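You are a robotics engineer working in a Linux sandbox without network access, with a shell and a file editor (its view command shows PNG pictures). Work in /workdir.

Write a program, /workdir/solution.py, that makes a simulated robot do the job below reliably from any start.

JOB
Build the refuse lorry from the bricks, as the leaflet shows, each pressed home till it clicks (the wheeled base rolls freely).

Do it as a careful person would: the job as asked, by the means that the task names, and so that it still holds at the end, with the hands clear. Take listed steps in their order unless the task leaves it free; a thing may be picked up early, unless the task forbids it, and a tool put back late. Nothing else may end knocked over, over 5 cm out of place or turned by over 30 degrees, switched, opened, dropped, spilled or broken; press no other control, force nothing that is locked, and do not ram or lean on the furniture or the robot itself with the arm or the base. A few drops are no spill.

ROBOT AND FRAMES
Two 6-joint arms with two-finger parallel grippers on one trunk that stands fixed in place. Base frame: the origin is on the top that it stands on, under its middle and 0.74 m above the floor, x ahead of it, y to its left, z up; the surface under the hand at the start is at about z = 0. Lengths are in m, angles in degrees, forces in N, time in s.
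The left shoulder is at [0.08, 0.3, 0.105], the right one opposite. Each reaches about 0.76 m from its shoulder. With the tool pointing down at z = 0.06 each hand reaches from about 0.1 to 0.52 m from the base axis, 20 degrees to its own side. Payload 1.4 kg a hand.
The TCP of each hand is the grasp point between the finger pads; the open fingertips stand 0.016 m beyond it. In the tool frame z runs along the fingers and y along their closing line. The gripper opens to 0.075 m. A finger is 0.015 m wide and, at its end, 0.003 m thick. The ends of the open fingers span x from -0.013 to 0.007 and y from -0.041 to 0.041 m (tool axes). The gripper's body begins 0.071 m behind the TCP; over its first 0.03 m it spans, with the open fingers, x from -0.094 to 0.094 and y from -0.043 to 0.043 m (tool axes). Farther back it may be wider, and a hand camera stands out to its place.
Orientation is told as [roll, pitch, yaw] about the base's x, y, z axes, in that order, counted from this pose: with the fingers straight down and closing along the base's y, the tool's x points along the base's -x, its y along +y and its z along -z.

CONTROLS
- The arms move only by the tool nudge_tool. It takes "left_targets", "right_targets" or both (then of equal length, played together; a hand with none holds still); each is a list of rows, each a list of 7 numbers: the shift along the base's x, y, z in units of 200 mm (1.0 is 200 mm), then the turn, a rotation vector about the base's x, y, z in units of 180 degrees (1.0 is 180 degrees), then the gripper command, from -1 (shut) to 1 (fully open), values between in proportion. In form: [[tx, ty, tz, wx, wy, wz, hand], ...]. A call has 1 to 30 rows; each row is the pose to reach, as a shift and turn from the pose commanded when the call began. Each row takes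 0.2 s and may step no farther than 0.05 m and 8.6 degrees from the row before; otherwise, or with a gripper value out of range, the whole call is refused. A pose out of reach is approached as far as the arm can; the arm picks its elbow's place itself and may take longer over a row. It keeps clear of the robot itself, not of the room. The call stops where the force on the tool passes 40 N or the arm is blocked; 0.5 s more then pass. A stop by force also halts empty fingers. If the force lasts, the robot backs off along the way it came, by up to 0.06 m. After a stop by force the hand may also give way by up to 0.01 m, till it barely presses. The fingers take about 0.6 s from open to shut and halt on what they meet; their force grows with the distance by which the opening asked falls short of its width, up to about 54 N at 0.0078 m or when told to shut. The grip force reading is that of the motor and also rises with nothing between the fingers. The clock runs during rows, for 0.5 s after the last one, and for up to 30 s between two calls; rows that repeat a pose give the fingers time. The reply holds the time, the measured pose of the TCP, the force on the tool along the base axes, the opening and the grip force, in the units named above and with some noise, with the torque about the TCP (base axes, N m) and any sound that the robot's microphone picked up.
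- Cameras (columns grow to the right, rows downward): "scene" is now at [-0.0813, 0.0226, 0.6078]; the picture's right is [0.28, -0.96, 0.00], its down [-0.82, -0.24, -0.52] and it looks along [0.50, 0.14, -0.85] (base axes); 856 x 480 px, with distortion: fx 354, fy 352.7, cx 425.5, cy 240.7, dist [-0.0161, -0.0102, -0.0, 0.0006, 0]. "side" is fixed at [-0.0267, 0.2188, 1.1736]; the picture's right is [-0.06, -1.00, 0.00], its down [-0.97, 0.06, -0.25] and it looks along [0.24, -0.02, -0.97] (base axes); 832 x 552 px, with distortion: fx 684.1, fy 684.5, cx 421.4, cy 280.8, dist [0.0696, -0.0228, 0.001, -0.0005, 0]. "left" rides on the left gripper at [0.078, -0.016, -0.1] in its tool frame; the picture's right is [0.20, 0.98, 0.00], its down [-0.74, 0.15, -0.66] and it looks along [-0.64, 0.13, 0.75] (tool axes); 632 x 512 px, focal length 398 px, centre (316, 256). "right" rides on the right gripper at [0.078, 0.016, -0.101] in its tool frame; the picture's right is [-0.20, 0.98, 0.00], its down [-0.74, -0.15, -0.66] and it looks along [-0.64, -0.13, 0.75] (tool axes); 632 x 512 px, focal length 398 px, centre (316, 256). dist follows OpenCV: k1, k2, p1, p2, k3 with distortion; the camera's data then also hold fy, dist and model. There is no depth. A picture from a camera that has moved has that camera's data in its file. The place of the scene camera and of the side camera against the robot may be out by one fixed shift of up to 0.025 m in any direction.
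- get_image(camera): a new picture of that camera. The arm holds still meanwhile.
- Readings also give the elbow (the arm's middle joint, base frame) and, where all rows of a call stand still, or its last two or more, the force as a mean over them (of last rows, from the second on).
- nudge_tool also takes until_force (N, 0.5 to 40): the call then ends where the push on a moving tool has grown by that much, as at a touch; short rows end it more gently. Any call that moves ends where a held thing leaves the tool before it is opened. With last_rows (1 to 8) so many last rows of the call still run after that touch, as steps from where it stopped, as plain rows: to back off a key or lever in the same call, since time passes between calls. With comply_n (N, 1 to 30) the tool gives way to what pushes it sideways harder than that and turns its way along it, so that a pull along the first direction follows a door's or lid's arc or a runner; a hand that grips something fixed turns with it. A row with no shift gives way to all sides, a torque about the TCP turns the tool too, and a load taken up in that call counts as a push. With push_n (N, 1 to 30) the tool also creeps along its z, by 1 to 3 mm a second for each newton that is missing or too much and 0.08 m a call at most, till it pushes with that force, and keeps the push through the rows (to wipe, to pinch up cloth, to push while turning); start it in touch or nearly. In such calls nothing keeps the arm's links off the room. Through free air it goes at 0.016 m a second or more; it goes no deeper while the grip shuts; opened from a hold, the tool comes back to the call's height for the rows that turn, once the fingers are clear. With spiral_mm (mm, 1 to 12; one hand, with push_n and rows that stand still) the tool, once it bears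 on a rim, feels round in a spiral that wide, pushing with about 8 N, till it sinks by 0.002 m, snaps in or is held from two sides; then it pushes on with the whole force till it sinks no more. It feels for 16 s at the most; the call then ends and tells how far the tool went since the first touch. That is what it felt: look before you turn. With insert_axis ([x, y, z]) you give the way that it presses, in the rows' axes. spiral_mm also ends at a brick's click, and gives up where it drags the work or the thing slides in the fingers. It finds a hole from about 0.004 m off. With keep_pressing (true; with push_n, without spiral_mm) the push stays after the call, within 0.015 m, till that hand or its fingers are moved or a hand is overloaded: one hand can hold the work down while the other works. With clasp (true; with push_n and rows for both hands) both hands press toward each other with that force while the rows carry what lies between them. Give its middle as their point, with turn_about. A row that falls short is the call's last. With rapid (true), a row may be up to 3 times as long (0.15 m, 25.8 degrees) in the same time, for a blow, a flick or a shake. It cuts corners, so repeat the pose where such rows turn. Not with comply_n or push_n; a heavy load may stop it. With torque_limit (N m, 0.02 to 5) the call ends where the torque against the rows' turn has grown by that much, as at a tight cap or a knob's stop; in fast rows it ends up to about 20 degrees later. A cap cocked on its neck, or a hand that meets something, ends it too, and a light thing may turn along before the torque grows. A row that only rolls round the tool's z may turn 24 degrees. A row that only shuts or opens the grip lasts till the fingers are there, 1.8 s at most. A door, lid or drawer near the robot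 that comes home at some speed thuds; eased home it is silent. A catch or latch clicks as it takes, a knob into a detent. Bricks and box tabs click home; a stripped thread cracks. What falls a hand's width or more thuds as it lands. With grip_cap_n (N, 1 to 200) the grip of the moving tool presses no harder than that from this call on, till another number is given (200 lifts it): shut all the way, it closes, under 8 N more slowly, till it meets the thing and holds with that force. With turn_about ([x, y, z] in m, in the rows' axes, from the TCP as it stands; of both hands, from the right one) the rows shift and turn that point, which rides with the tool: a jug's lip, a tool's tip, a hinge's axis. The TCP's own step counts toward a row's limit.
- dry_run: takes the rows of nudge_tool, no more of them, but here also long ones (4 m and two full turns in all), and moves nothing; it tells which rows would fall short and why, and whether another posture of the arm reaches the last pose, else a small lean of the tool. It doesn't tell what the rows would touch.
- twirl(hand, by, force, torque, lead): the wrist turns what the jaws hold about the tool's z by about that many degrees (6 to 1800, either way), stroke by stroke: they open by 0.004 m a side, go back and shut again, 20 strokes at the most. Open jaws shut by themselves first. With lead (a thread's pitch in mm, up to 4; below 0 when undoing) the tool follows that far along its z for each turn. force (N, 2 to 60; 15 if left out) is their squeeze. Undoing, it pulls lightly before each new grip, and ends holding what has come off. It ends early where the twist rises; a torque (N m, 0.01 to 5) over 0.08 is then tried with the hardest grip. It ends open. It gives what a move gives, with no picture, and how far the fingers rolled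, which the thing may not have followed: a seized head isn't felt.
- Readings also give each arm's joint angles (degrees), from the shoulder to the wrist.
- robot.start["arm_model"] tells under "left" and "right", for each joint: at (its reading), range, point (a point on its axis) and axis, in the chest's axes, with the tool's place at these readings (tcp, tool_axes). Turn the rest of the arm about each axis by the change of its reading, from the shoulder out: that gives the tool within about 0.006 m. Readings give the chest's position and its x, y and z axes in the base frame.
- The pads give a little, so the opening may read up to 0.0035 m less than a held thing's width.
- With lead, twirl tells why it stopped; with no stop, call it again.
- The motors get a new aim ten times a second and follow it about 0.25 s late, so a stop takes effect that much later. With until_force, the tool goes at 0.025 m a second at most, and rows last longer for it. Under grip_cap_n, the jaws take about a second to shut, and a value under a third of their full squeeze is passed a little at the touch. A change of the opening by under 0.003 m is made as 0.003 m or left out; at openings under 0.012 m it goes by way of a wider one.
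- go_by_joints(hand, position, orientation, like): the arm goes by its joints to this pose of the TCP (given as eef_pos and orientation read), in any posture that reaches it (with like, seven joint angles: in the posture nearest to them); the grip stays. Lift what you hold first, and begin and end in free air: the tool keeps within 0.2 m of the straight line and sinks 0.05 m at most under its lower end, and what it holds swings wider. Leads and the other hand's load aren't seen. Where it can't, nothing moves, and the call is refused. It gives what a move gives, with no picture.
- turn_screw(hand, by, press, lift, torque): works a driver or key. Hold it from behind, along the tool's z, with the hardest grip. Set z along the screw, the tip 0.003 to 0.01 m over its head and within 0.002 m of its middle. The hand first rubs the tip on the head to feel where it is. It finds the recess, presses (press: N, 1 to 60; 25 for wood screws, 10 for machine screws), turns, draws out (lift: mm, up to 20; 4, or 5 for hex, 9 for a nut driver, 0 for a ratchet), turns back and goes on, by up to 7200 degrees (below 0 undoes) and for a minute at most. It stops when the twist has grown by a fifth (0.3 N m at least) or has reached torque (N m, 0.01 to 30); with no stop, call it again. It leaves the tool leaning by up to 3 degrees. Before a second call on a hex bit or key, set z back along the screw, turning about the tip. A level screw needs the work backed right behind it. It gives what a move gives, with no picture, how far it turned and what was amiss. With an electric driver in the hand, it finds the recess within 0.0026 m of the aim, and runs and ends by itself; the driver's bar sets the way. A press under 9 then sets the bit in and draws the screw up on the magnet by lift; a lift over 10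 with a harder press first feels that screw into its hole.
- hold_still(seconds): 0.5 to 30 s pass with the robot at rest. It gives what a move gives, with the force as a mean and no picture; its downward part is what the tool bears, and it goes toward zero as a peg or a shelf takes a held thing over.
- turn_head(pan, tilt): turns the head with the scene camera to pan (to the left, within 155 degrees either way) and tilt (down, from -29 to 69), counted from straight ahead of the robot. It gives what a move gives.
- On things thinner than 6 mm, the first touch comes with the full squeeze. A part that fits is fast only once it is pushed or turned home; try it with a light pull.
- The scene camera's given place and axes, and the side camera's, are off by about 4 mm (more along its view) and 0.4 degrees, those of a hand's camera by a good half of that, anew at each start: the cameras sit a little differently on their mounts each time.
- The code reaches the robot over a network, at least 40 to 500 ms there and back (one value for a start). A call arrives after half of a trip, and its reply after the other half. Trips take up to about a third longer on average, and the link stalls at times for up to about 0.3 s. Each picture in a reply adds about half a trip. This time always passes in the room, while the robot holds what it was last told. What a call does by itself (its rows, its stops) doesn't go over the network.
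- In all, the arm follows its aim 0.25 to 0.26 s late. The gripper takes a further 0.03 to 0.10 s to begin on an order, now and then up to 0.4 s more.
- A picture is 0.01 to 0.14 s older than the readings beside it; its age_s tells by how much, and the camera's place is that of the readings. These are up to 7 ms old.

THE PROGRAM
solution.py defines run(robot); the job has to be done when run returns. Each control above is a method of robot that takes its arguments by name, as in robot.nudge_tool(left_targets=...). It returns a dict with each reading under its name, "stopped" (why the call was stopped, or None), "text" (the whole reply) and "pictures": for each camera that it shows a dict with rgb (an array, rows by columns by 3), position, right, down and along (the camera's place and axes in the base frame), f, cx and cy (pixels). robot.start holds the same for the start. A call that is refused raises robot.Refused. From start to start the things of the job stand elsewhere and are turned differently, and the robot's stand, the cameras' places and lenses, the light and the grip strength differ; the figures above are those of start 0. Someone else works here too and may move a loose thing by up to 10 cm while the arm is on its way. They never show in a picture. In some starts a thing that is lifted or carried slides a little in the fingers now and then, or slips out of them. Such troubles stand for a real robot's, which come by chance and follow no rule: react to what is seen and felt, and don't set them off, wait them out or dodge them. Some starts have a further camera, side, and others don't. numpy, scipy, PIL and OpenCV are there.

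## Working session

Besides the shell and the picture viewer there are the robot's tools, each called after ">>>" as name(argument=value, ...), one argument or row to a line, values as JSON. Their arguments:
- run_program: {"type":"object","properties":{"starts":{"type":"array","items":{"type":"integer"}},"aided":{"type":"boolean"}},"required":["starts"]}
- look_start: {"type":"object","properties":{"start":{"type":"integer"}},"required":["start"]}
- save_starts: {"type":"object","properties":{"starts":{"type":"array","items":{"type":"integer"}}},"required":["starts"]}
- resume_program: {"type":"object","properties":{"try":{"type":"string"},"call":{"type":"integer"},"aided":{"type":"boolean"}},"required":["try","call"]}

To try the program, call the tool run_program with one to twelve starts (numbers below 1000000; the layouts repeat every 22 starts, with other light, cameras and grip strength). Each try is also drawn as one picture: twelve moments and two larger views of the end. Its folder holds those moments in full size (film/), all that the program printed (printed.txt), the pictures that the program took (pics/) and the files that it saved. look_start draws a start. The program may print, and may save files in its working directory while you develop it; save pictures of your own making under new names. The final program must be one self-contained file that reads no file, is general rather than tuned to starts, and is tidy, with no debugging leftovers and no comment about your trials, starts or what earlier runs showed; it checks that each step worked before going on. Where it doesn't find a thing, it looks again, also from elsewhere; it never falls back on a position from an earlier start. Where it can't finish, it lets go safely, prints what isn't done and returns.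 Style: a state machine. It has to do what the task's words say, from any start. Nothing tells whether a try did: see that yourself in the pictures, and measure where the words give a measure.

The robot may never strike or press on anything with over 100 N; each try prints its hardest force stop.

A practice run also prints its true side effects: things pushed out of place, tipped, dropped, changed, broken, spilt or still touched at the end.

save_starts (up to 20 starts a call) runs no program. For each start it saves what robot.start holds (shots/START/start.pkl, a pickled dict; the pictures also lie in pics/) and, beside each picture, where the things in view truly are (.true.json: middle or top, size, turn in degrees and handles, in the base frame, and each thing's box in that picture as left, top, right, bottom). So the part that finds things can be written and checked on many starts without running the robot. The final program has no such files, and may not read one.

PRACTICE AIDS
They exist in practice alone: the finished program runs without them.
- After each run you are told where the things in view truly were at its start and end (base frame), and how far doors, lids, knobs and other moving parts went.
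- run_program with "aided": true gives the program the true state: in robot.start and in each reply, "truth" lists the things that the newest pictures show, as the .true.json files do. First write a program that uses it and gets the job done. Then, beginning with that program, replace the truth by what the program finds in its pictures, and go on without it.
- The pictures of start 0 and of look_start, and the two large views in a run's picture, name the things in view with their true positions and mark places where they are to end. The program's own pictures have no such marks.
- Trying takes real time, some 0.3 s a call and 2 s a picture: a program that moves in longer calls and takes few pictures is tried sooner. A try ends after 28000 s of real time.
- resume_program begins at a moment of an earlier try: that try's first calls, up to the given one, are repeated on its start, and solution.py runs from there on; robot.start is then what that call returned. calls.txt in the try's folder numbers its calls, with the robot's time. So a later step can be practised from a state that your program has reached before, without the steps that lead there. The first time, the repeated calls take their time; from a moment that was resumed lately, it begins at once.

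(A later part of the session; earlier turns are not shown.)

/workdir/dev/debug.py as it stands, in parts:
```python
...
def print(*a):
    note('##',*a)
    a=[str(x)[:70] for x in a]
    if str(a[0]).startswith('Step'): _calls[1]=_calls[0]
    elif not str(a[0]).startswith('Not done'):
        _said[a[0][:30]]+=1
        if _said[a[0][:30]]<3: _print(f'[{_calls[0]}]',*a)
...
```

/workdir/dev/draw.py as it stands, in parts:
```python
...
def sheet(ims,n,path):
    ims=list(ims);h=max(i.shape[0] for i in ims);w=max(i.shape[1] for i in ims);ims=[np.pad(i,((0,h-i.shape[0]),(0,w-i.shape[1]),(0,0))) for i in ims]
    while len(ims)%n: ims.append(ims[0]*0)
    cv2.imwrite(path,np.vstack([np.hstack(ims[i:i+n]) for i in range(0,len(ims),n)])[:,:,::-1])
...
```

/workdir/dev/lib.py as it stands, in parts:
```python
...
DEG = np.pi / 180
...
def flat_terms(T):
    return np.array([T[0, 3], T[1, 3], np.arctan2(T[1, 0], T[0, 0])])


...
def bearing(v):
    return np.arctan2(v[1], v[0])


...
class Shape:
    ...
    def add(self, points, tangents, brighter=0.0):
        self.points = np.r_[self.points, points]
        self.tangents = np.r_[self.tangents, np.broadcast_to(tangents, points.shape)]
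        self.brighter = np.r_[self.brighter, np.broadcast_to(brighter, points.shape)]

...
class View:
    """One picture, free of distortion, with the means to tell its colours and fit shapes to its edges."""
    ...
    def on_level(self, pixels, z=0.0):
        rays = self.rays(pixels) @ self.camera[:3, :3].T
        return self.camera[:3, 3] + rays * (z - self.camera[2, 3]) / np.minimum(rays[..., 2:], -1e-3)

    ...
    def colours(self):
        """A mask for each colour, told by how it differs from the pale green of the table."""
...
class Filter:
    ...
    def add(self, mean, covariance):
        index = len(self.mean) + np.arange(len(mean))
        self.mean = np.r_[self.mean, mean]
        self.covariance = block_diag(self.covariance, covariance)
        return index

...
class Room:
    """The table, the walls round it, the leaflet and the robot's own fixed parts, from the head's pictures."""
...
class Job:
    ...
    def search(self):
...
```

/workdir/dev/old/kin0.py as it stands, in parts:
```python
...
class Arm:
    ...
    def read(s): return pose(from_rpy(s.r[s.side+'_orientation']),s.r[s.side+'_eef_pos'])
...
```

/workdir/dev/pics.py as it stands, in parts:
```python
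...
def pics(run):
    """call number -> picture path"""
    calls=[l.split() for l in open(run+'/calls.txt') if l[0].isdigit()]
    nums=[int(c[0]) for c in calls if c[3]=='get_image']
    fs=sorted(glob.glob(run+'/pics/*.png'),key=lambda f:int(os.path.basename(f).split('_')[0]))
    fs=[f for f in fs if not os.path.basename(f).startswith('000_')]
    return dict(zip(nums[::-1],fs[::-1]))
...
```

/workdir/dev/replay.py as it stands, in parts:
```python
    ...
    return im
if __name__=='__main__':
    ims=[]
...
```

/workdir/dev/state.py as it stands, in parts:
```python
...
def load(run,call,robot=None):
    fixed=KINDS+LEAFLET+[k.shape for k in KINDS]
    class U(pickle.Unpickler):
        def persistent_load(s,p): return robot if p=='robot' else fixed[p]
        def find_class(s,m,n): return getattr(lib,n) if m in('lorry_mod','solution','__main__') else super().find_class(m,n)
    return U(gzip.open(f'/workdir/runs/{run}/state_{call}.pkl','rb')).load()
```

```bash
cd /workdir; cat dev/pics.py | head -40; cat > dev/rooms2.py <<'EOF'
import sys,os,glob;sys.path.insert(0,os.path.dirname(__file__))
from replay import *
np.set_printoptions(precision=3,suppress=True,linewidth=200)
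def views_of(run):
    P=pics(run);return [View(load(P[n])) for n in sorted(P) if 'scene' in P[n] and n>0][:3]
FEET=[np.array([.06,.3,.105]),np.array([.06,-.3,.105])]
if __name__=='__main__':
  rows=[]
  for run in sorted(glob.glob('runs/0[34]*_start*')):
    if int(run[5:8])<34: continue
    s=int(run.split('start')[1])
    try:
        v=views_of(run)
        if len(v)<3: continue
        r=Room(v,FEET)
    except Exception as e: print(run,repr(e));continue
    c=r.fixtures[-1].corners;mid=(c[0]+c[1])/2;yaw=bearing(c[1]-c[0])/DEG-90
    rows.append((s%22,run,r.low[:2],r.high[:2],round(flat_terms(r.frame)[2]/DEG,1),mid[:2],round(yaw)))
  for r in sorted(rows,key=lambda r:r[:2]): print(*r)
EOF
python3 dev/rooms2.py
```

```text
import sys,os;sys.path.insert(0,os.path.dirname(__file__));from draw import *
def pics(run):
    """call number -> picture path"""
    calls=[l.split() for l in open(run+'/calls.txt') if l[0].isdigit()]
    nums=[int(c[0]) for c in calls if c[3]=='get_image']
    fs=sorted(glob.glob(run+'/pics/*.png'),key=lambda f:int(os.path.basename(f).split('_')[0]))
    fs=[f for f in fs if not os.path.basename(f).startswith('000_')]
    return dict(zip(nums[::-1],fs[::-1]))
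def readings(run,f):
    side=f.split('_')[-1][:-4];S=pickle.load(open(f"shots/{int(run.split('start')[1])%22}/start.pkl",'rb'))
    foot=np.r_[S['arm_model'][side]['point'][0][:2],S['chest position'][2]]
    roll,pitch,yaw=np.array(S[side+'_orientation'])*DEG
    mount=inv(pose(rz(yaw)@ry(pitch)@rx(roll)@DOWN,S[side+'_eef_pos']))@camera_pose(S['pictures'][side])
    return inverse(camera_pose(load(f))@inv(mount),foot)
if __name__=='__main__':
    # pics.py run first last [step] [cols] [scale]: contact sheet of the pictures of these calls
    run=sys.argv[1];P=pics(run);a=[float(x) for x in sys.argv[2:]]+[None]*3;ims=[]
    for n in [n for n in sorted(P) if a[0]<=n<=a[1]][::int(a[2] or 1)]:
        im=cv2.imread(P[n])[:,:,::-1].copy();s=a[4] or 1;im=cv2.resize((255*(im/255.)**0.8).astype(np.uint8),None,fx=s,fy=s,interpolation=cv2.INTER_AREA)
        cv2.putText(im,str(n),(5,20),0,0.7,(255,0,0),2);ims.append(im)
    sheet(ims,int(a[3] or 3),'dev/t.png')
0 runs/046_start110 [-0.06 -0.34] [0.744 0.836] 0.0 [0.54  0.245] 1
1 runs/034_start23 [-0.049 -0.345] [0.748 0.828] 0.3 [0.523 0.269] 4
1 runs/040_start45 [-0.064 -0.348] [0.74 0.84] 0.0 [0.518 0.276] 3
1 runs/046_start111 [-0.056 -0.336] [0.736 0.832] 0.0 [0.514 0.275] 3
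2 runs/040_start46 [-0.068 -0.344] [0.736 0.836] 0.0 [0.508 0.213] 1
2 runs/048_start112 [-0.062 -0.339] [0.755 0.854] 0.3 [0.528 0.229] 1
3 runs/034_start25 [-0.108 -0.392] [0.684 0.784] 0.0 [0.488 0.176] 0
3 runs/040_start47 [-0.116 -0.396] [0.676 0.792] 0.0 [0.48  0.176] 0
3 runs/048_start113 [-0.116 -0.4  ] [0.68  0.788] 0.0 [0.48  0.172] 0
4 runs/048_start114 [-0.068 -0.336] [0.748 0.856] 0.0 [0.536 0.223] -1
5 runs/048_start115 [-0.064 -0.344] [0.736 0.84 ] 0.0 [0.532 0.264] 0
6 runs/040_start50 [-0.101 -0.39 ] [0.7   0.792] -0.4 [0.495 0.195] -1
6 runs/048_start116 [-0.112 -0.388] [0.672 0.776] 0.0 [0.476 0.192] 0
7 runs/048_start117 [-0.072 -0.328] [0.724 0.836] 0.0 [0.524 0.26 ] 0
8 runs/048_start118 [-0.105 -0.384] [0.69  0.792] 0.7 [0.467 0.164] -1
9 runs/040_start53 [-0.076 -0.34 ] [0.708 0.824] 0.0 [0.501 0.232] 4
9 runs/048_start119 [-0.07  -0.336] [0.721 0.828] 0.7 [0.509 0.245] 5
10 runs/048_start120 [-0.108 -0.485] [0.676 0.684] 0.6 [0.454 0.096] -1
11 runs/034_start33 [-0.064 -0.352] [0.74  0.828] 0.0 [0.536 0.232] 0
11 runs/039_start33 [-0.06  -0.352] [0.74  0.828] 0.0 [0.54  0.233] 1
11 runs/048_start121 [-0.088 -0.34 ] [0.708 0.832] 0.0 [0.508 0.232] 0
12 runs/034_start12 [-0.116 -0.68 ] [0.696 0.508] 0.0 [ 0.473 -0.144] 2
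12 runs/039_start12 [-0.116 -0.68 ] [0.696 0.508] 0.0 [ 0.473 -0.144] 2
12 runs/046_start100 [-0.105 -0.679] [0.682 0.488] 0.3 [ 0.469 -0.152] 3
12 runs/048_start122 [-0.444 -1.2  ] [1.196 1.196] 0.0 [ 0.138 -0.749] -2
13 runs/034_start35 [-0.072 -0.344] [0.736 0.84 ] 0.0 [0.536 0.216] 0
13 runs/039_start35 [-0.072 -0.344] [0.736 0.84 ] 0.0 [0.536 0.216] 0
13 runs/040_start57 [-0.06  -0.352] [0.74  0.828] 0.0 [0.54  0.212] 0
13 runs/046_start101 [-0.066 -0.331] [0.742 0.855] 0.4 [0.544 0.24 ] 0
13 runs/048_start123 [-0.064 -0.356] [0.752 0.836] 0.0 [0.548 0.212] 0
14 runs/034_start14 [-0.064 -0.336] [0.752 0.848] 0.0 [0.544 0.25 ] 1
14 runs/040_start58 [-0.048 -0.352] [0.756 0.84 ] 0.0 [0.548 0.244] 0
14 runs/046_start102 [-0.06  -0.332] [0.732 0.836] 0.0 [0.536 0.248] 0
15 runs/046_start103 [-0.104 -0.688] [0.708 0.5  ] 0.0 [ 0.488 -0.084] 0
16 runs/034_start38 [-0.074 -0.335] [0.729 0.842] -0.2 [0.528 0.252] 0
16 runs/040_start60 [-0.072 -0.348] [0.728 0.832] 0.0 [0.528 0.24 ] 0
16 runs/046_start104 [-0.068 -0.348] [0.736 0.832] 0.0 [0.536 0.24 ] 0
17 runs/034_start17 [-0.072 -0.344] [0.732 0.828] 0.0 [0.532 0.204] 0
17 runs/039_start17 [-0.072 -0.344] [0.732 0.828] 0.0 [0.532 0.204] 0
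17 runs/046_start105 [-0.06  -0.356] [0.744 0.832] 0.0 [0.54  0.196] 0
18 runs/034_start40 [-0.112 -0.488] [0.676 0.68 ] 0.0 [0.465 0.06 ] 3
18 runs/040_start62 [-0.096 -0.488] [0.692 0.684] 0.0 [0.477 0.061] 3
18 runs/046_start106 [-0.101 -0.476] [0.689 0.694] 0.8 [0.473 0.077] 3
19 runs/034_start41 [-0.108 -0.688] [0.688 0.496] 0.0 [ 0.48  -0.129] -2
19 runs/040_start63 [-0.1   -0.684] [0.692 0.492] 0.0 [ 0.488 -0.129] -2
19 runs/046_start107 [-0.112 -0.688] [0.684 0.484] 0.0 [ 0.476 -0.137] -2
20 runs/034_start42 [-0.056 -0.356] [0.736 0.808] 0.0 [0.528 0.206] -2
20 runs/040_start64 [-0.072 -0.344] [0.728 0.832] 0.0 [0.524 0.222] -2
20 runs/046_start108 [-0.063 -0.355] [0.749 0.831] -0.3 [0.536 0.212] -3
21 runs/034_start43 [-0.06  -0.336] [0.744 0.844] 0.0 [0.54  0.252] 0
21 runs/040_start65 [-0.064 -0.348] [0.752 0.832] 0.0 [0.544 0.244] 0
21 runs/046_start109 [-0.057 -0.34 ] [0.736 0.827] 0.3 [0.536 0.244] 0
```

```bash
cd /workdir; cat > dev/rooms3.py <<'EOF'
import sys,os,glob;sys.path.insert(0,os.path.dirname(__file__))
from rooms2 import *
ims=[]
for run in sys.argv[1:]:
    for v in views_of('runs/'+run)[::2]:
        red, green, blue = cv2.split(np.log(cv2.GaussianBlur(v.smooth, (0, 0), 0.8) - 17))
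        tint=green - (red + blue) / 2
        light=(red + green + blue) / 3
        likely = ((tint > 0.05) & (tint < 0.2) & (light > 4.2))[::4, ::4]
        print(run,'usual',np.median(tint[::4,::4][likely]),np.histogram(tint[light>4.2],bins=np.arange(-0.06,0.24,0.02))[0]//1000)
        g=cv2.applyColorMap(np.clip((tint+0.05)/0.3*255,0,255).astype(np.uint8),cv2.COLORMAP_JET)[...,::-1]
        m=np.dstack([v.colours['table']*255]*3).astype(np.uint8)
        ims+= [cv2.resize(x,None,fx=.5,fy=.5,interpolation=cv2.INTER_AREA) for x in (v.rgb,np.ascontiguousarray(g),m)]
sheet(ims,3,'dev/t.png')
EOF
python3 dev/rooms3.py 048_start122 046_start100
```

```text
048_start122 usual 0.07333946 [  0   0   0   1   2 202  30   4   2  30  76  23   2   0]
048_start122 usual 0.06932831 [  0   0   0   0  40 194  35   4   1   2  72  18   3   1]
046_start100 usual 0.109516144 [  0   0  13 194  22   3   2  33  77  22   2   0   0   0]
046_start100 usual 0.11503792 [  0   0  46 191  30   3   1   2  68  24   3   0   0   0]
```

View /workdir/dev/t.png

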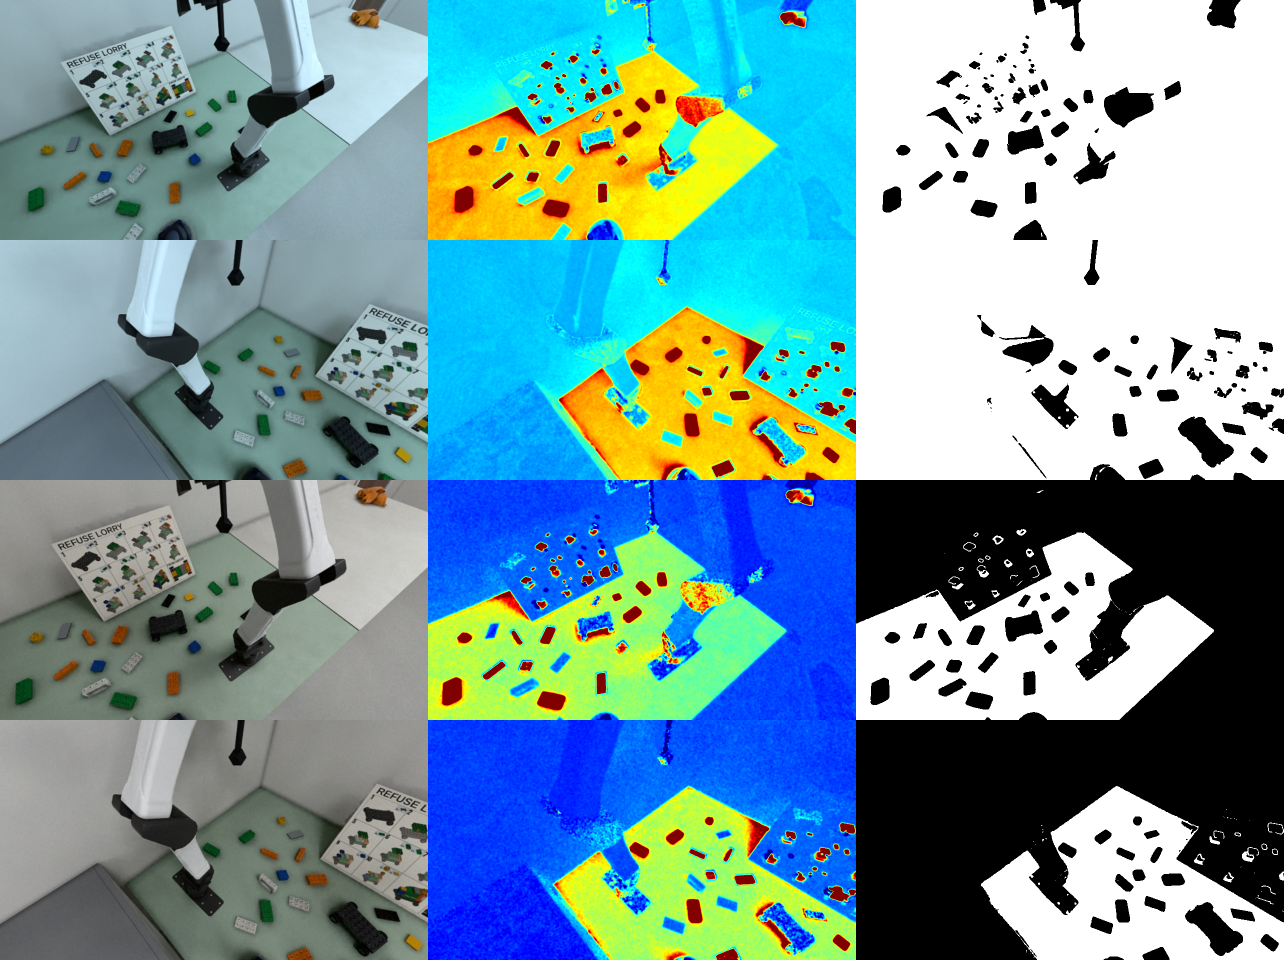

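```bash
cd /workdir; cat > dev/casts.py <<'EOF'
import sys,os,glob;sys.path.insert(0,os.path.dirname(__file__))
from rooms2 import *
def terms(v):
    red, green, blue = cv2.split(np.log(cv2.GaussianBlur(v.smooth, (0, 0), 0.8) - 17)[::4,::4])
    tint=green - (red + blue) / 2;light=(red + green + blue) / 3
    px=np.dstack(np.meshgrid(np.arange(0,v.width,4),np.arange(0,v.height,4)))
    g=v.on_level(px);ahead=(np.abs(g[...,:2]-[0.25,0])<[0.2,0.33]).all(-1)
    old=((tint > 0.05) & (tint < 0.2) & (light > 4.2))
    new=ahead&(tint>0)&(tint<0.25)&(light>4.0)
    return np.median(tint[old]),np.median(tint[new]) if new.sum()>200 else np.nan,np.median(light[new]) if new.sum()>200 else np.nan,np.median((red-blue)[new])
out=[]
seen=set()
for f in sorted(glob.glob('runs/*/start.pkl'))+sorted(glob.glob('shots/*/start.pkl')):
    s=int(re.search(r'(\d+)/start.pkl',f)[1])
    if s in seen: continue
    seen.add(s);S=pickle.load(open(f,'rb'))
    out.append([s]+[x for c in('scene','left','right') for x in terms(View(S['pictures'][c]))])
out=np.array(out);print(len(out));print(np.percentile(out[:,1:],[0,5,50,95,100],axis=0))
print(out[np.abs(out[:,[1,5,9]]-out[:,[2,6,10]]).max(1)>0.012])
EOF
python3 dev/casts.py; grep -n "colours\|\.shade(" dev/src/*.py | grep -v "^dev/src/30"
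```

```text
dev/src/44_room.py:25:        return np.any([view.sample(view.colours["table"], points) for view in self.views], axis=0)
dev/src/44_room.py:81:        """Shifts the head's camera so that the bright parts fall on their colours, then measures anew."""
dev/src/44_room.py:89:            soft = cv2.GaussianBlur(view.colours[colour].astype(np.float32), (0, 0), 5)
dev/src/46_world.py:147:        colours = ("green", "orange", "blue", "yellow", "plain")
dev/src/46_world.py:148:        for blob in self.blobs(view, np.any([view.colours[colour] for colour in colours], axis=0) & usable & ~explained):
dev/src/46_world.py:150:        for colour in colours:
dev/src/46_world.py:151:            for blob in self.blobs(view, view.colours[colour] & usable & ~explained):
dev/src/46_world.py:156:        settled = view.sample(explained | ~grown(~view.colours["table"] & ~explained, 2), self.cells)
dev/src/46_world.py:181:        if thing.kind is BASE or view.colours["table"][shown].mean() > 0.7:
dev/src/46_world.py:186:        """Takes the lost lorry back into the map if a blob of all colours shows it. Returns its pixels."""
dev/src/46_world.py:233:        colour = view.shade(blob) if colour == "plain" else colour
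dev/src/80_job.py:47:        bare = np.any([view.sample(~grown(~view.colours["table"], 2), world.cells) for view in views], axis=0)Traceback (most recent call last):
  File "/workdir/dev/casts.py", line 17, in <module>
    out.append([s]+[x for c in('scene','left','right') for x in terms(View(S['pictures'][c]))])
                                                                      ~~~~^^^^^^^^^^^^^^^^^^
  File "/workdir/dev/lib.py", line 398, in __init__
    self.rgb = np.ascontiguousarray(picture["rgb"])
                                    ~~~~~~~^^^^^^^
KeyError: 'rgb'
```

```bash
cd /workdir; cat dev/src/50_arm.py
```

```text
# ---------------------------------------------------------------- one arm

def joint_path(stops):
    """Joint readings from stop to stop, with a pause at each so that no corner is cut."""
    path = []
    for start, end in zip(stops, stops[1:]):
        count = int(np.abs((end - start) / [5, 5, 5, 7, 7, 7]).max() / DEG) + 1
        path += [start + (end - start) * (i + 1) / count for i in range(count)] + [end]
    return path


def tucked(swing, twist=0.0):
    return np.array([swing, -15 * DEG, 5 * DEG, -10 * DEG, 0, twist])


PARKED = np.array([0, -10, -45, -10, 0, 0]) * DEG


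class Load:
    """A thing in the hand; seat is its pose in the tool frame."""

    SNUG = np.diag(np.square([0.25 * MM] * 3 + [0.35 * DEG] * 3))
    SLIDING = np.diag(np.square([4 * MM, 1.5 * MM, 4 * MM, 0.8 * DEG, 6 * DEG, 0.8 * DEG]))

    def __init__(self, thing, seat):
        self.thing, self.seat, self.score = thing, seat, None
        self.reference = None

    def balls(self):
        corners = self.thing.shape.corners()
        low, high = corners.min(0), corners.max(0)
        grid = [np.linspace(a, b, int((b - a) / 0.02) + 2) for a, b in zip(low, high)]
        points = apply(self.seat, list(itertools.product(*grid)))
        return np.c_[points, np.zeros(len(points))]

    def sits_well(self):
        """Whether a part is held squarely enough, and near enough to its middle, to be built in."""
        kind, tool = self.thing.kind, inv(self.seat)
        tips = apply(tool, TIP * UP)
        aside = -tips[:2] @ tool[:2, 0]
        low, high = (5 * MM, 15 * MM) if kind.height > PLATE else (-2.5 * MM, 4 * MM)
        near, far = (-2 * MM, 4.5 * MM) if kind.width < 20 * MM else (-8 * MM, 7 * MM)
        return tool[2, 2] < -np.cos(5 * DEG) and low < tips[2] < high and near < aside < far

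    def sight(self, view, mount, screens=()):
        """Fits the thing in a picture: where it sat before or, failing that, wherever it may have slid."""
        shape, fit = self.thing.shape, Fit(inv(mount) @ self.seat)
        if self.reference is not None:
            fit = view.fit(shape, self.reference, self.reference, self.SNUG, screens, (3, 3, 2, 2))
        if self.reference is None or fit.share > 0.3 and fit.score < self.score - 0.1:
            to_thing = adjoint(inv(self.seat))
            starts = [inv(mount) @ pose(ry(turn * DEG), (0, 0, sink * MM)) @ self.seat
                      for turn in (0, -6, 6, -14, 14) for sink in (-3, 0, 4, 9)]
            starts = sorted((view.slide(shape, start, 30, screens) for start in starts), key=lambda s: -s[0])
            rival = max((view.fit(shape, start, inv(mount) @ self.seat, to_thing @ self.SLIDING @ to_thing.T, screens)
                         for _, start in starts[:4]), key=lambda found: found.score)
            if rival.score > fit.score + 0.05:
                fit, self.reference, self.score = rival, rival.seen, rival.score
        self.seat = mount @ fit.seen
        return fit


class Arm:
    """Moves one arm in terms of its joint readings, making up for the joints' friction."""

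    def __init__(self, robot, side, world):
        self.robot, self.side, self.world = robot, side, world
        self.foot = np.r_[robot.start["arm_model"][side]["point"][0][:2], robot.start["chest position"][2]]
        self.other, self.load = None, None
        self.slack, self.grip = np.zeros(6), 1.0
        self.trail, self.chance = [], np.random.default_rng(0)
        self.break_away = np.tile([1, 1, 1, 0.9, 1.15, 1.0], (2, 1)) * DEG
        self.pulse, self.skew, self.at_rest = None, np.zeros(6), False
        self.take(robot.start)
        self.aim = self.q.copy()
        mount = inv(forward(self.q, self.foot)) @ camera_pose(robot.start["pictures"][side])
        self.calibration = Calibration(world.estimate, self.foot, mount, self.q)

    def take(self, reply):
        roll, pitch, yaw = np.array(reply[self.side + "_orientation"]) * DEG
        self.q = inverse(pose(rz(yaw) @ ry(pitch) @ rx(roll) @ DOWN, reply[self.side + "_eef_pos"]), self.foot)
        self.gap = reply[self.side + "_finger_gap"]
        self.force = np.array(reply[self.side + "_contact_force"])
        self.world.listen(reply)
        self.at_rest = False
        return reply

    def tool(self):
        return self.calibration.tool(self.q, self.slack)

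    def solve(self, T, margin=0.0):
        """The readings at which the TCP truly has the pose T, or None where it cannot."""
        q = self.calibration.readings_for(T)
        if q is None or (q < LOWEST + margin).any() or (q > HIGHEST - margin).any():
            return None
        return q

    def eased(self, T):
        """The pose T, leaning outward as far as the wrist's range demands."""
        q = self.calibration.readings_for(T)
        if q is None:
            return T
        lean = rz(q[0])[:, 1] * -max(q[3] - HIGHEST[3] + 1 * DEG, 0)
        return pose(exp6(np.r_[0, 0, 0, lean])[:3, :3] @ T[:3, :3], T[:3, 3])

    def look(self, background=None):
        """A picture, with the load fitted in it; background is a thing that may hide a part of the load."""
        view = View(self.robot.get_image(camera=self.side)["pictures"][self.side])
        view.calibration, view.slack = self.calibration, self.slack
        view.q = inverse(view.camera @ inv(self.calibration.stated_mount), self.foot)
        # The camera's stated place tells the joints more finely than the readings do, but a little askew.
        if self.at_rest:
            self.skew = view.q - self.q
        self.q = view.q - self.skew
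        self.learn_friction()
        if not self.calibration.fingers_seen and self.gap > OPENING - 0.5 * MM:
            self.calibration.learn_seat(view)
        mount = self.calibration.mount()
        view.camera = self.calibration.tool(view.q, self.slack) @ mount
        view.screens = [solid.moved(inv(mount)) for solid in finger_solids(self.gap)]
        view.last_row = int(0.8 * view.height)
        if self.load is not None:
            solids = [] if background is None else background.shape.solids
            view.load = self.load.sight(view, mount, [s.moved(inv(view.camera) @ background.place()) for s in solids])
            view.screens += [solid.moved(view.load.seen) for solid in self.load.thing.shape.solids]
            if self.load.thing.shape.studs:
                studs = np.array(self.load.thing.shape.studs) - UP * STUD / 2
                view.screens.append(box_round(studs, np.array([STUD_OUTER, STUD_OUTER, STUD / 2])).moved(view.load.seen))
        return view

    # Keeping clear of things.

    def bulk(self):
        """Two boxes round the arm as it stands parked, which it does whenever the other one moves."""
        points, axes, T = chain(PARKED, self.foot)
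        links = link_balls(points, axes)[:, :3]
        column = np.r_[links[:3], [self.foot * [1, 1, 0]]]
        reach = np.r_[links[2:], apply(T, hand_balls(self.gap, self.side)[:, :3])]
        return [box_round(group, 0.045) for group in (column, reach)]

    def obstacles(self, margin, without=()):
        room, wary = self.world.room, self.world.wary
        things = [(thing.bulk(), margin + (4 * MM + wary / 2) * (thing.kind is BASE))
                  for thing in self.world.things if thing not in without]
        return Obstacles((room.fixtures, margin + room.doubt + wary), (room.plates, margin),
                         (room.mast + self.other.bulk(), 20 * MM + wary), *things)

    def balls(self, gap=None, load=None):
        """The hand, with its load, as balls in the tool frame."""
        balls, load = hand_balls(self.gap if gap is None else gap, self.side), load or self.load
        return balls if load is None else np.r_[balls, load.balls()]

    def lowest(self, T, balls):
        return (apply(T, balls[:, :3])[:, 2] - balls[:, 3]).min()

    def clearances(self, q, balls, obstacles, floor=None):
        """The room that the arm has at q from each obstacle, from a floor and from its own upper arm."""
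        floor = self.world.floor() if floor is None else floor
        points, axes, T = self.calibration.chain(q)
        hand = np.c_[apply(T, balls[:, :3]), balls[:, 3]]
        return np.r_[obstacles.clearances(np.r_[hand, link_balls(points, axes)]), (hand[:, 2] - hand[:, 3]).min() - floor,
                     self.elbow_room(points, hand) - 48 * MM - self.world.wary, outreach(q) - 50 * MM]

    def clearance(self, q, balls, obstacles, floor=None):
        return self.clearances(q, balls, obstacles, floor).min()

    def elbow_room(self, points, hand):
        ways = ((points[0] * [1, 1, 0], points[0]), (points[1], points[2]))
        return min((segment_distance(hand[:, :3], a, b) - hand[:, 3]).min() for a, b in ways)

    def permits(self, path):
        """Asks the robot, where the hand comes near its body, whether it would follow a path."""
        body, balls = Obstacles((self.world.room.mast + self.other.bulk(), 0)), hand_balls(OPENING, self.side)
        for q in path:
            points, _, T = chain(q, self.foot)
            hand = np.c_[apply(T, balls[:, :3]), balls[:, 3]]
            if min(self.elbow_room(points, hand) - 40 * MM, body.clearances(hand).min()) < 50 * MM:
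                chosen = [path[i] for i in np.unique(np.linspace(0, len(path) - 1, 30).round().astype(int))]
                reply = self.robot.dry_run(**{self.side + "_targets": self.rows(chosen)})
                return "every row is in reach" in reply["text"]
        return True

    @staticmethod
    def detours(start, goal):
        """Stops by way of which the arm may get from start to goal, the plainest first."""
        yield []
        for back in (10, 20):
            lift = np.array([0, -back * DEG, 0, 0, 0, 0])
            yield from ([start + lift], [goal + lift], [start + lift, goal + lift])
        for first, second in itertools.product((start[5], goal[5]), repeat=2):
            yield [tucked(start[0], first), tucked(goal[0], second)]

    def ways(self, goal):
        """The stops of free paths to the readings goal. Close to its two ends a path may be as cramped as they are."""
        balls, obstacles = self.balls(), self.obstacles(15 * MM)
        ends = [(end, self.clearances(end, balls, obstacles)) for end in (self.q, goal)]

        def clear(stops):
            for q in joint_path(stops):
                needs = [room - 2 * MM + 0.04 * max(np.abs(q - end).max() - 0.1, 0) for end, room in ends]
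                if (self.clearances(q, balls, obstacles) < np.minimum(np.minimum(*needs), 0)).any():
                    return False
            return True

        def way_out(end):
            stops = np.clip(end + self.chance.normal(0, 20 * DEG, (150, 6)), LOWEST, HIGHEST)
            return next(([stop] for stop in stops if self.clearance(stop, balls, obstacles) > 10 * MM
                         and clear([end, stop])), [])

        for attempt in range(14):
            first = [self.q] + ([] if attempt == 0 else self.trail if attempt % 6 == 3 else way_out(self.q))
            last = (way_out(goal) if attempt else []) + [goal]
            yield from itertools.islice(filter(clear, (first + stops + last for stops in self.detours(first[-1], last[0]))), 2)

    def travel(self, goal, onward=()):
        """Goes to the readings goal through free air; onward is the way that is to follow from there."""
        for stops in itertools.islice(self.ways(goal), 3 if onward else 8):
            if self.permits(joint_path(stops) + list(onward)):
                self.trail = stops[-2::-1][:4]
                return self.follow(joint_path(stops))
        raise Trouble(f"the {self.side} arm has no free way")

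    def reaches(self, goal):
        """Tries to go to the readings goal, and tells whether it got there."""
        try:
            self.travel(goal)
        except Trouble as trouble:
            note(f"reaches: {trouble}")
            self.settle()
            return False
        return True

    def hover_for(self, T, rise, balls, obstacles):
        """A pose, higher by rise, from which the hand can come straight to the pose T; or None."""
        for back in (UP, UP - T[:3, 2], -T[:3, 2])[:1 if T[2, 2] < -0.999 else 3]:
            stops = [shift(*back / back[2] * rise * share) @ T for share in (0, 0.2, 0.45, 1)]
            readings = (self.solve(stop, 2 * DEG) for stop in stops)
            if all(q is not None and self.clearance(q, balls, obstacles, -1 * MM) > 0 for q in readings):
                return stops[-1]
        return None

    def is_parked(self):
        return np.abs(self.q - PARKED).max() < 3 * DEG

    def park(self):
        if not self.is_parked():
            self.travel(PARKED)

    def vantage(self, point, twist, pitch, roll=0, distance=0.075):
        """Free readings from which the camera has a point before the fingertips; or None."""
        R = rz(bearing(point - self.foot)) @ ry(pitch * DEG) @ rx(roll * DEG) @ rz(twist * DEG) @ DOWN
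        q = self.solve(pose(R, point - R @ [0, 0, distance]))
        free = q is not None and self.clearance(q, self.balls(), self.obstacles(15 * MM)) > 0
        return q if free else None

    def rise(self, height):
        """Lifts the hand straight up or, where that is out of reach, by the shoulder alone."""
        if height < 0:
            return
        try:
            path = self.line(self.tool(), self.eased(shift(z=height) @ self.tool()), 0.01)
        except Trouble:
            lever = np.linalg.norm((self.tool()[:3, 3] - self.foot)[:2])
            path = joint_path([self.q, self.q - [0, height / max(lever, 0.25), 0, 0, 0, 0]])
        self.follow(path)

    def set_down(self):
        """Lowers a load on to whatever is under it, lets go and rises."""
        if self.load is not None:
            balls = self.load.balls()[:, :3]
            sinking = (shift(z=-depth) @ self.tool() for depth in np.arange(0, 0.4, 3 * MM))
            below = self.obstacles(0.0)
            end = next(T for T in sinking if min(below.distance(apply(T, balls)).min(), apply(T, balls)[:, 2].min()) < 0)
            self.glide(end, 0.006)
            self.load = None
            self.set_gap(self.gap + 16 * MM)
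            self.rise(60 * MM)

    # Moving.

    def rows(self, aims):
        """Joint aims as the robot's rows; a turn is counted on past half a revolution."""
        origin, turn, rows = forward(self.aim, self.foot), np.zeros(3), []
        for T in (forward(aim, self.foot) for aim in aims):
            short = rotvec(T[:3, :3] @ origin[:3, :3].T) / np.pi
            long = short - 2 * short / max(np.linalg.norm(short), 1e-9)
            turn = long if np.linalg.norm(long - turn) < np.linalg.norm(short - turn) else short
            rows.append(np.r_[(T[:3, 3] - origin[:3, 3]) / 0.2, turn, self.grip].tolist())
        return rows

    def send(self, aims):
        """Plays joint aims, one a row, splitting rows and calls where they would be too long."""
        steps, last, self.pulse = [], self.aim, None
        for aim in aims:
            step = log6(inv(forward(last, self.foot)) @ forward(aim, self.foot))
            count = int(max(np.linalg.norm(step[:3]) / 0.042, np.linalg.norm(step[3:]) / (7.5 * DEG))) + 1
            steps += [last + (aim - last) * (i + 1) / count for i in range(count)]
            last = aim
        while steps:
            turns = np.array([np.linalg.norm(row[3:6]) for row in self.rows(steps[:30])])
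            count = len(turns) if turns.max() < 0.9 else int(np.argmax(turns >= 0.9))
            reply = self.take(self.robot.nudge_tool(**{self.side + "_targets": self.rows(steps[:count])}))
            self.aim, steps = steps[count - 1], steps[count:]
            if reply["stopped"] or "out of reach" in reply["text"]:
                self.aim = self.q.copy()
                raise Trouble(f"the {self.side} arm fell short: {reply['stopped']}")

    def follow(self, path, press=0.0):
        """Runs through joint readings, pressing down with a force; each aim leads by the lag of the moving joints."""
        aims, last, lead = [], self.q, np.zeros(6)
        for q in path:
            moving = np.abs(q - last) > 0.12 * DEG
            lead = np.where(moving, np.sign(q - last), lead)
            last = np.where(moving, q, last)
            aim = self.leaning(q, press) + lead * FRICTION_LAG
            aim[0] += lead[0] * 0.18 * DEG
            aims.append(np.clip(aim, LOWEST - 1.5 * DEG, HIGHEST + 0.5 * DEG))
        self.slack = np.where(lead != 0, lead, self.slack)
        self.send(aims)

    def glide(self, end, pace=0.01):
        self.follow(self.line(self.tool(), end, pace))

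    def settle(self):
        """Aims at where the arm is, which stops its creeping and rids the aim of its gathered error."""
        T = forward(self.q, self.foot)
        angles = Rotation.from_matrix(T[:3, :3] @ DOWN).as_euler("xyz", degrees=True)
        try:
            aim = self.q
            self.take(self.robot.go_by_joints(hand=self.side, position=T[:3, 3].tolist(), orientation=angles.tolist()))
            self.aim = aim
        except self.robot.Refused:
            self.send([self.q] * 3)
        self.at_rest = True

    def lift_a_little(self, height):
        """Lifts the hand by the shoulder alone, aiming higher and higher till it has come up."""
        start, turn = self.q, height / np.linalg.norm((self.tool()[:3, 3] - self.foot)[:2])
        for extra in np.arange(0, 3, 0.5) * DEG:
            self.follow([start - [0, turn + extra, 0, 0, 0, 0]] * 3)
            if start[1] - self.q[1] > 0.7 * turn:
                break
        self.settle()

    def flick(self, change):
        """Turns the wrist's three joints by small angles; the smallest need a pulse that breaks their friction."""
        start, change = self.q, np.r_[0, 0, 0, change]
        way = np.sign(change)
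        self.slack = np.where(way != 0, way, self.slack)
        if np.abs(change).max() > 0.7 * DEG:
            return self.send([start] + [start + change + way * FRICTION_LAG * 1.1] * 4 + [start + change])
        kick = way * self.break_away[(way > 0).astype(int), np.arange(6)]
        self.send([start, start + kick + change / 0.45, start + change / 2])
        self.pulse = start, change

    def learn_friction(self):
        """Sets the next pulses by how far the last one has turned the joints."""
        if self.pulse is not None:
            (start, change), self.pulse = self.pulse, None
            way = np.sign(change)
            moved, which = way * (self.q - start), ((way > 0).astype(int), np.arange(6))
            short = np.where(moved < 0.25 * np.abs(change), 0.2 * DEG,
                             np.clip(np.abs(change) - moved, -0.15 * DEG, 0.15 * DEG))
            self.break_away[which] = np.clip(self.break_away[which] + short * np.abs(way), 0.5 * DEG, 2.2 * DEG)
            note("    flick", change[3:] / DEG, (self.q - start)[3:] / DEG, self.break_away[which][3:] / DEG)

    def readings(self, T):
        q = self.solve(T)
        if q is None:
            raise Trouble("a pose is out of reach")
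        return q

    def line(self, start, end, pace):
        """Joint readings along the straight way between two true poses."""
        step = log6(inv(start) @ end)
        count = int(max(np.linalg.norm(step[:3]) / pace, np.linalg.norm(step[3:]) / (6 * DEG))) + 1
        return [self.readings(between(start, end, (i + 1) / count)) for i in range(count)]

    def leaning(self, q, force, point=None):
        """The aim at which the arm, held at the readings q, presses down with a force at a point or its fingertips."""
        point = apply(self.calibration.tool(q), TIP * UP) if point is None else point
        return q - self.calibration.jacobian(q, point)[2] * force / STIFFNESS

    def touch_down(self, stoop):
        """Lets the hand down by the shoulder alone till it bears lightly. Returns the readings to lean from."""
        q = self.q + [0, stoop + 1.1 * DEG, 0, 0, 0, 0]
        self.send([self.q, (self.q + q) / 2, q] + [q + [0, 0.7 * DEG, 0, 0, 0, 0]] * 4)
        return q

    def tipping(self, point):
        """The turns of the joints that tip the hand outward about a point, for each radian."""
        return np.linalg.solve(self.calibration.jacobian(self.q, point), np.r_[0, 0, 0, -rz(self.q[0])[:, 1]])

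    def bear_down(self, q, point, force, tip=0.0):
        """Leans on a point till the force is read or the point gives way, tipping the hand outward meanwhile."""
        asked, height, turn = 4.0, self.tool()[2, 3], self.tipping(point) * tip
        more = force - 8 - asked
        for _ in range(4):
            ramp = np.r_[np.linspace(asked, asked + more, int(more / 4) + 2)[1:], [asked + more] * 2]
            self.send([self.leaning(q, push, point) + turn * min(push / 28, 1) for push in ramp])
            asked, more = asked + more, min(force - self.force[2], force + 10 - asked - more)
            note("  lean", round(asked), self.world.clicks, self.force, (self.q - q) / DEG)
            note("  sank", round((height - self.tool()[2, 3]) / MM, 1))
            if more < 2 or height - self.tool()[2, 3] > 18 * MM:
                break

    def ask_gap(self, gap):
        self.grip = float(np.clip(2 * gap / OPENING - 1, -1, 1))

    def set_gap(self, gap):
        self.ask_gap(gap)
        self.send([self.q] * 5)

    def correction(self, have, want, q=None):
        """The turns of the shoulder and the wrist that bring a pose that rides on the hand to another."""
        miss = np.r_[want[:3, 3] - have[:3, 3], rotvec(want[:3, :3] @ have[:3, :3].T)[2]]
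        J = self.calibration.jacobian(self.q if q is None else q, have[:3, 3])
        return np.linalg.solve(J[np.ix_([0, 1, 2, 5], [1, 3, 4, 5])], miss)
```

```bash
cd /workdir; python3 - <<'EOF'
import re
s=open('dev/casts.py').read()
s=s[:s.index("out=[]")]+'''out=[]
seen=set()
for f in sorted(glob.glob('runs/*/pics/000_scene.png'))+sorted(glob.glob('shots/*/pics/000_scene.png')):
    s=int(re.search(r'(\\d+)/pics',f)[1])
    if s in seen: continue
    seen.add(s)
    out.append([s]+[x for c in('scene','left','right') for x in terms(View(load(f.replace('scene',c))))])
out=np.array(out);print(len(out));print(np.percentile(out[:,1:],[0,5,50,95,100],axis=0))
print(out[np.abs(out[:,[1,5,9]]-out[:,[2,6,10]]).max(1)>0.012])
'''
open('dev/casts.py','w').write(s)
EOF
python3 dev/casts.py
```

```text
68
[[ 0.08   0.075  4.788 -0.238  0.08     nan    nan    nan  0.09   0.09   4.707 -0.069]
 [ 0.095  0.091  4.86  -0.043  0.094    nan    nan    nan  0.093  0.095  4.836 -0.027]
 [ 0.108  0.105  4.999  0.031  0.104    nan    nan    nan  0.108  0.109  4.943  0.032]
 [ 0.126  0.124  5.103  0.088  0.114    nan    nan    nan  0.123  0.122  5.081  0.082]
 [ 0.134  0.15   5.225  0.134  0.118    nan    nan    nan  0.143  0.144  5.133  0.107]]
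[[122.      0.133   0.15    4.959  -0.238   0.1     0.096   5.14    0.035   0.09    0.095   4.998   0.078]
 [ 20.      0.103   0.098   5.038   0.013   0.109   0.085   5.362   0.052   0.115   0.113   4.934   0.029]]
numpy/_core/fromnumeric.py:3860: RuntimeWarning: Mean of empty slice.
  return _methods._mean(a, axis=axis, dtype=dtype,
numpy/_core/_methods.py:144: RuntimeWarning: invalid value encountered in divide
  ret = ret.dtype.type(ret / rcount)
```

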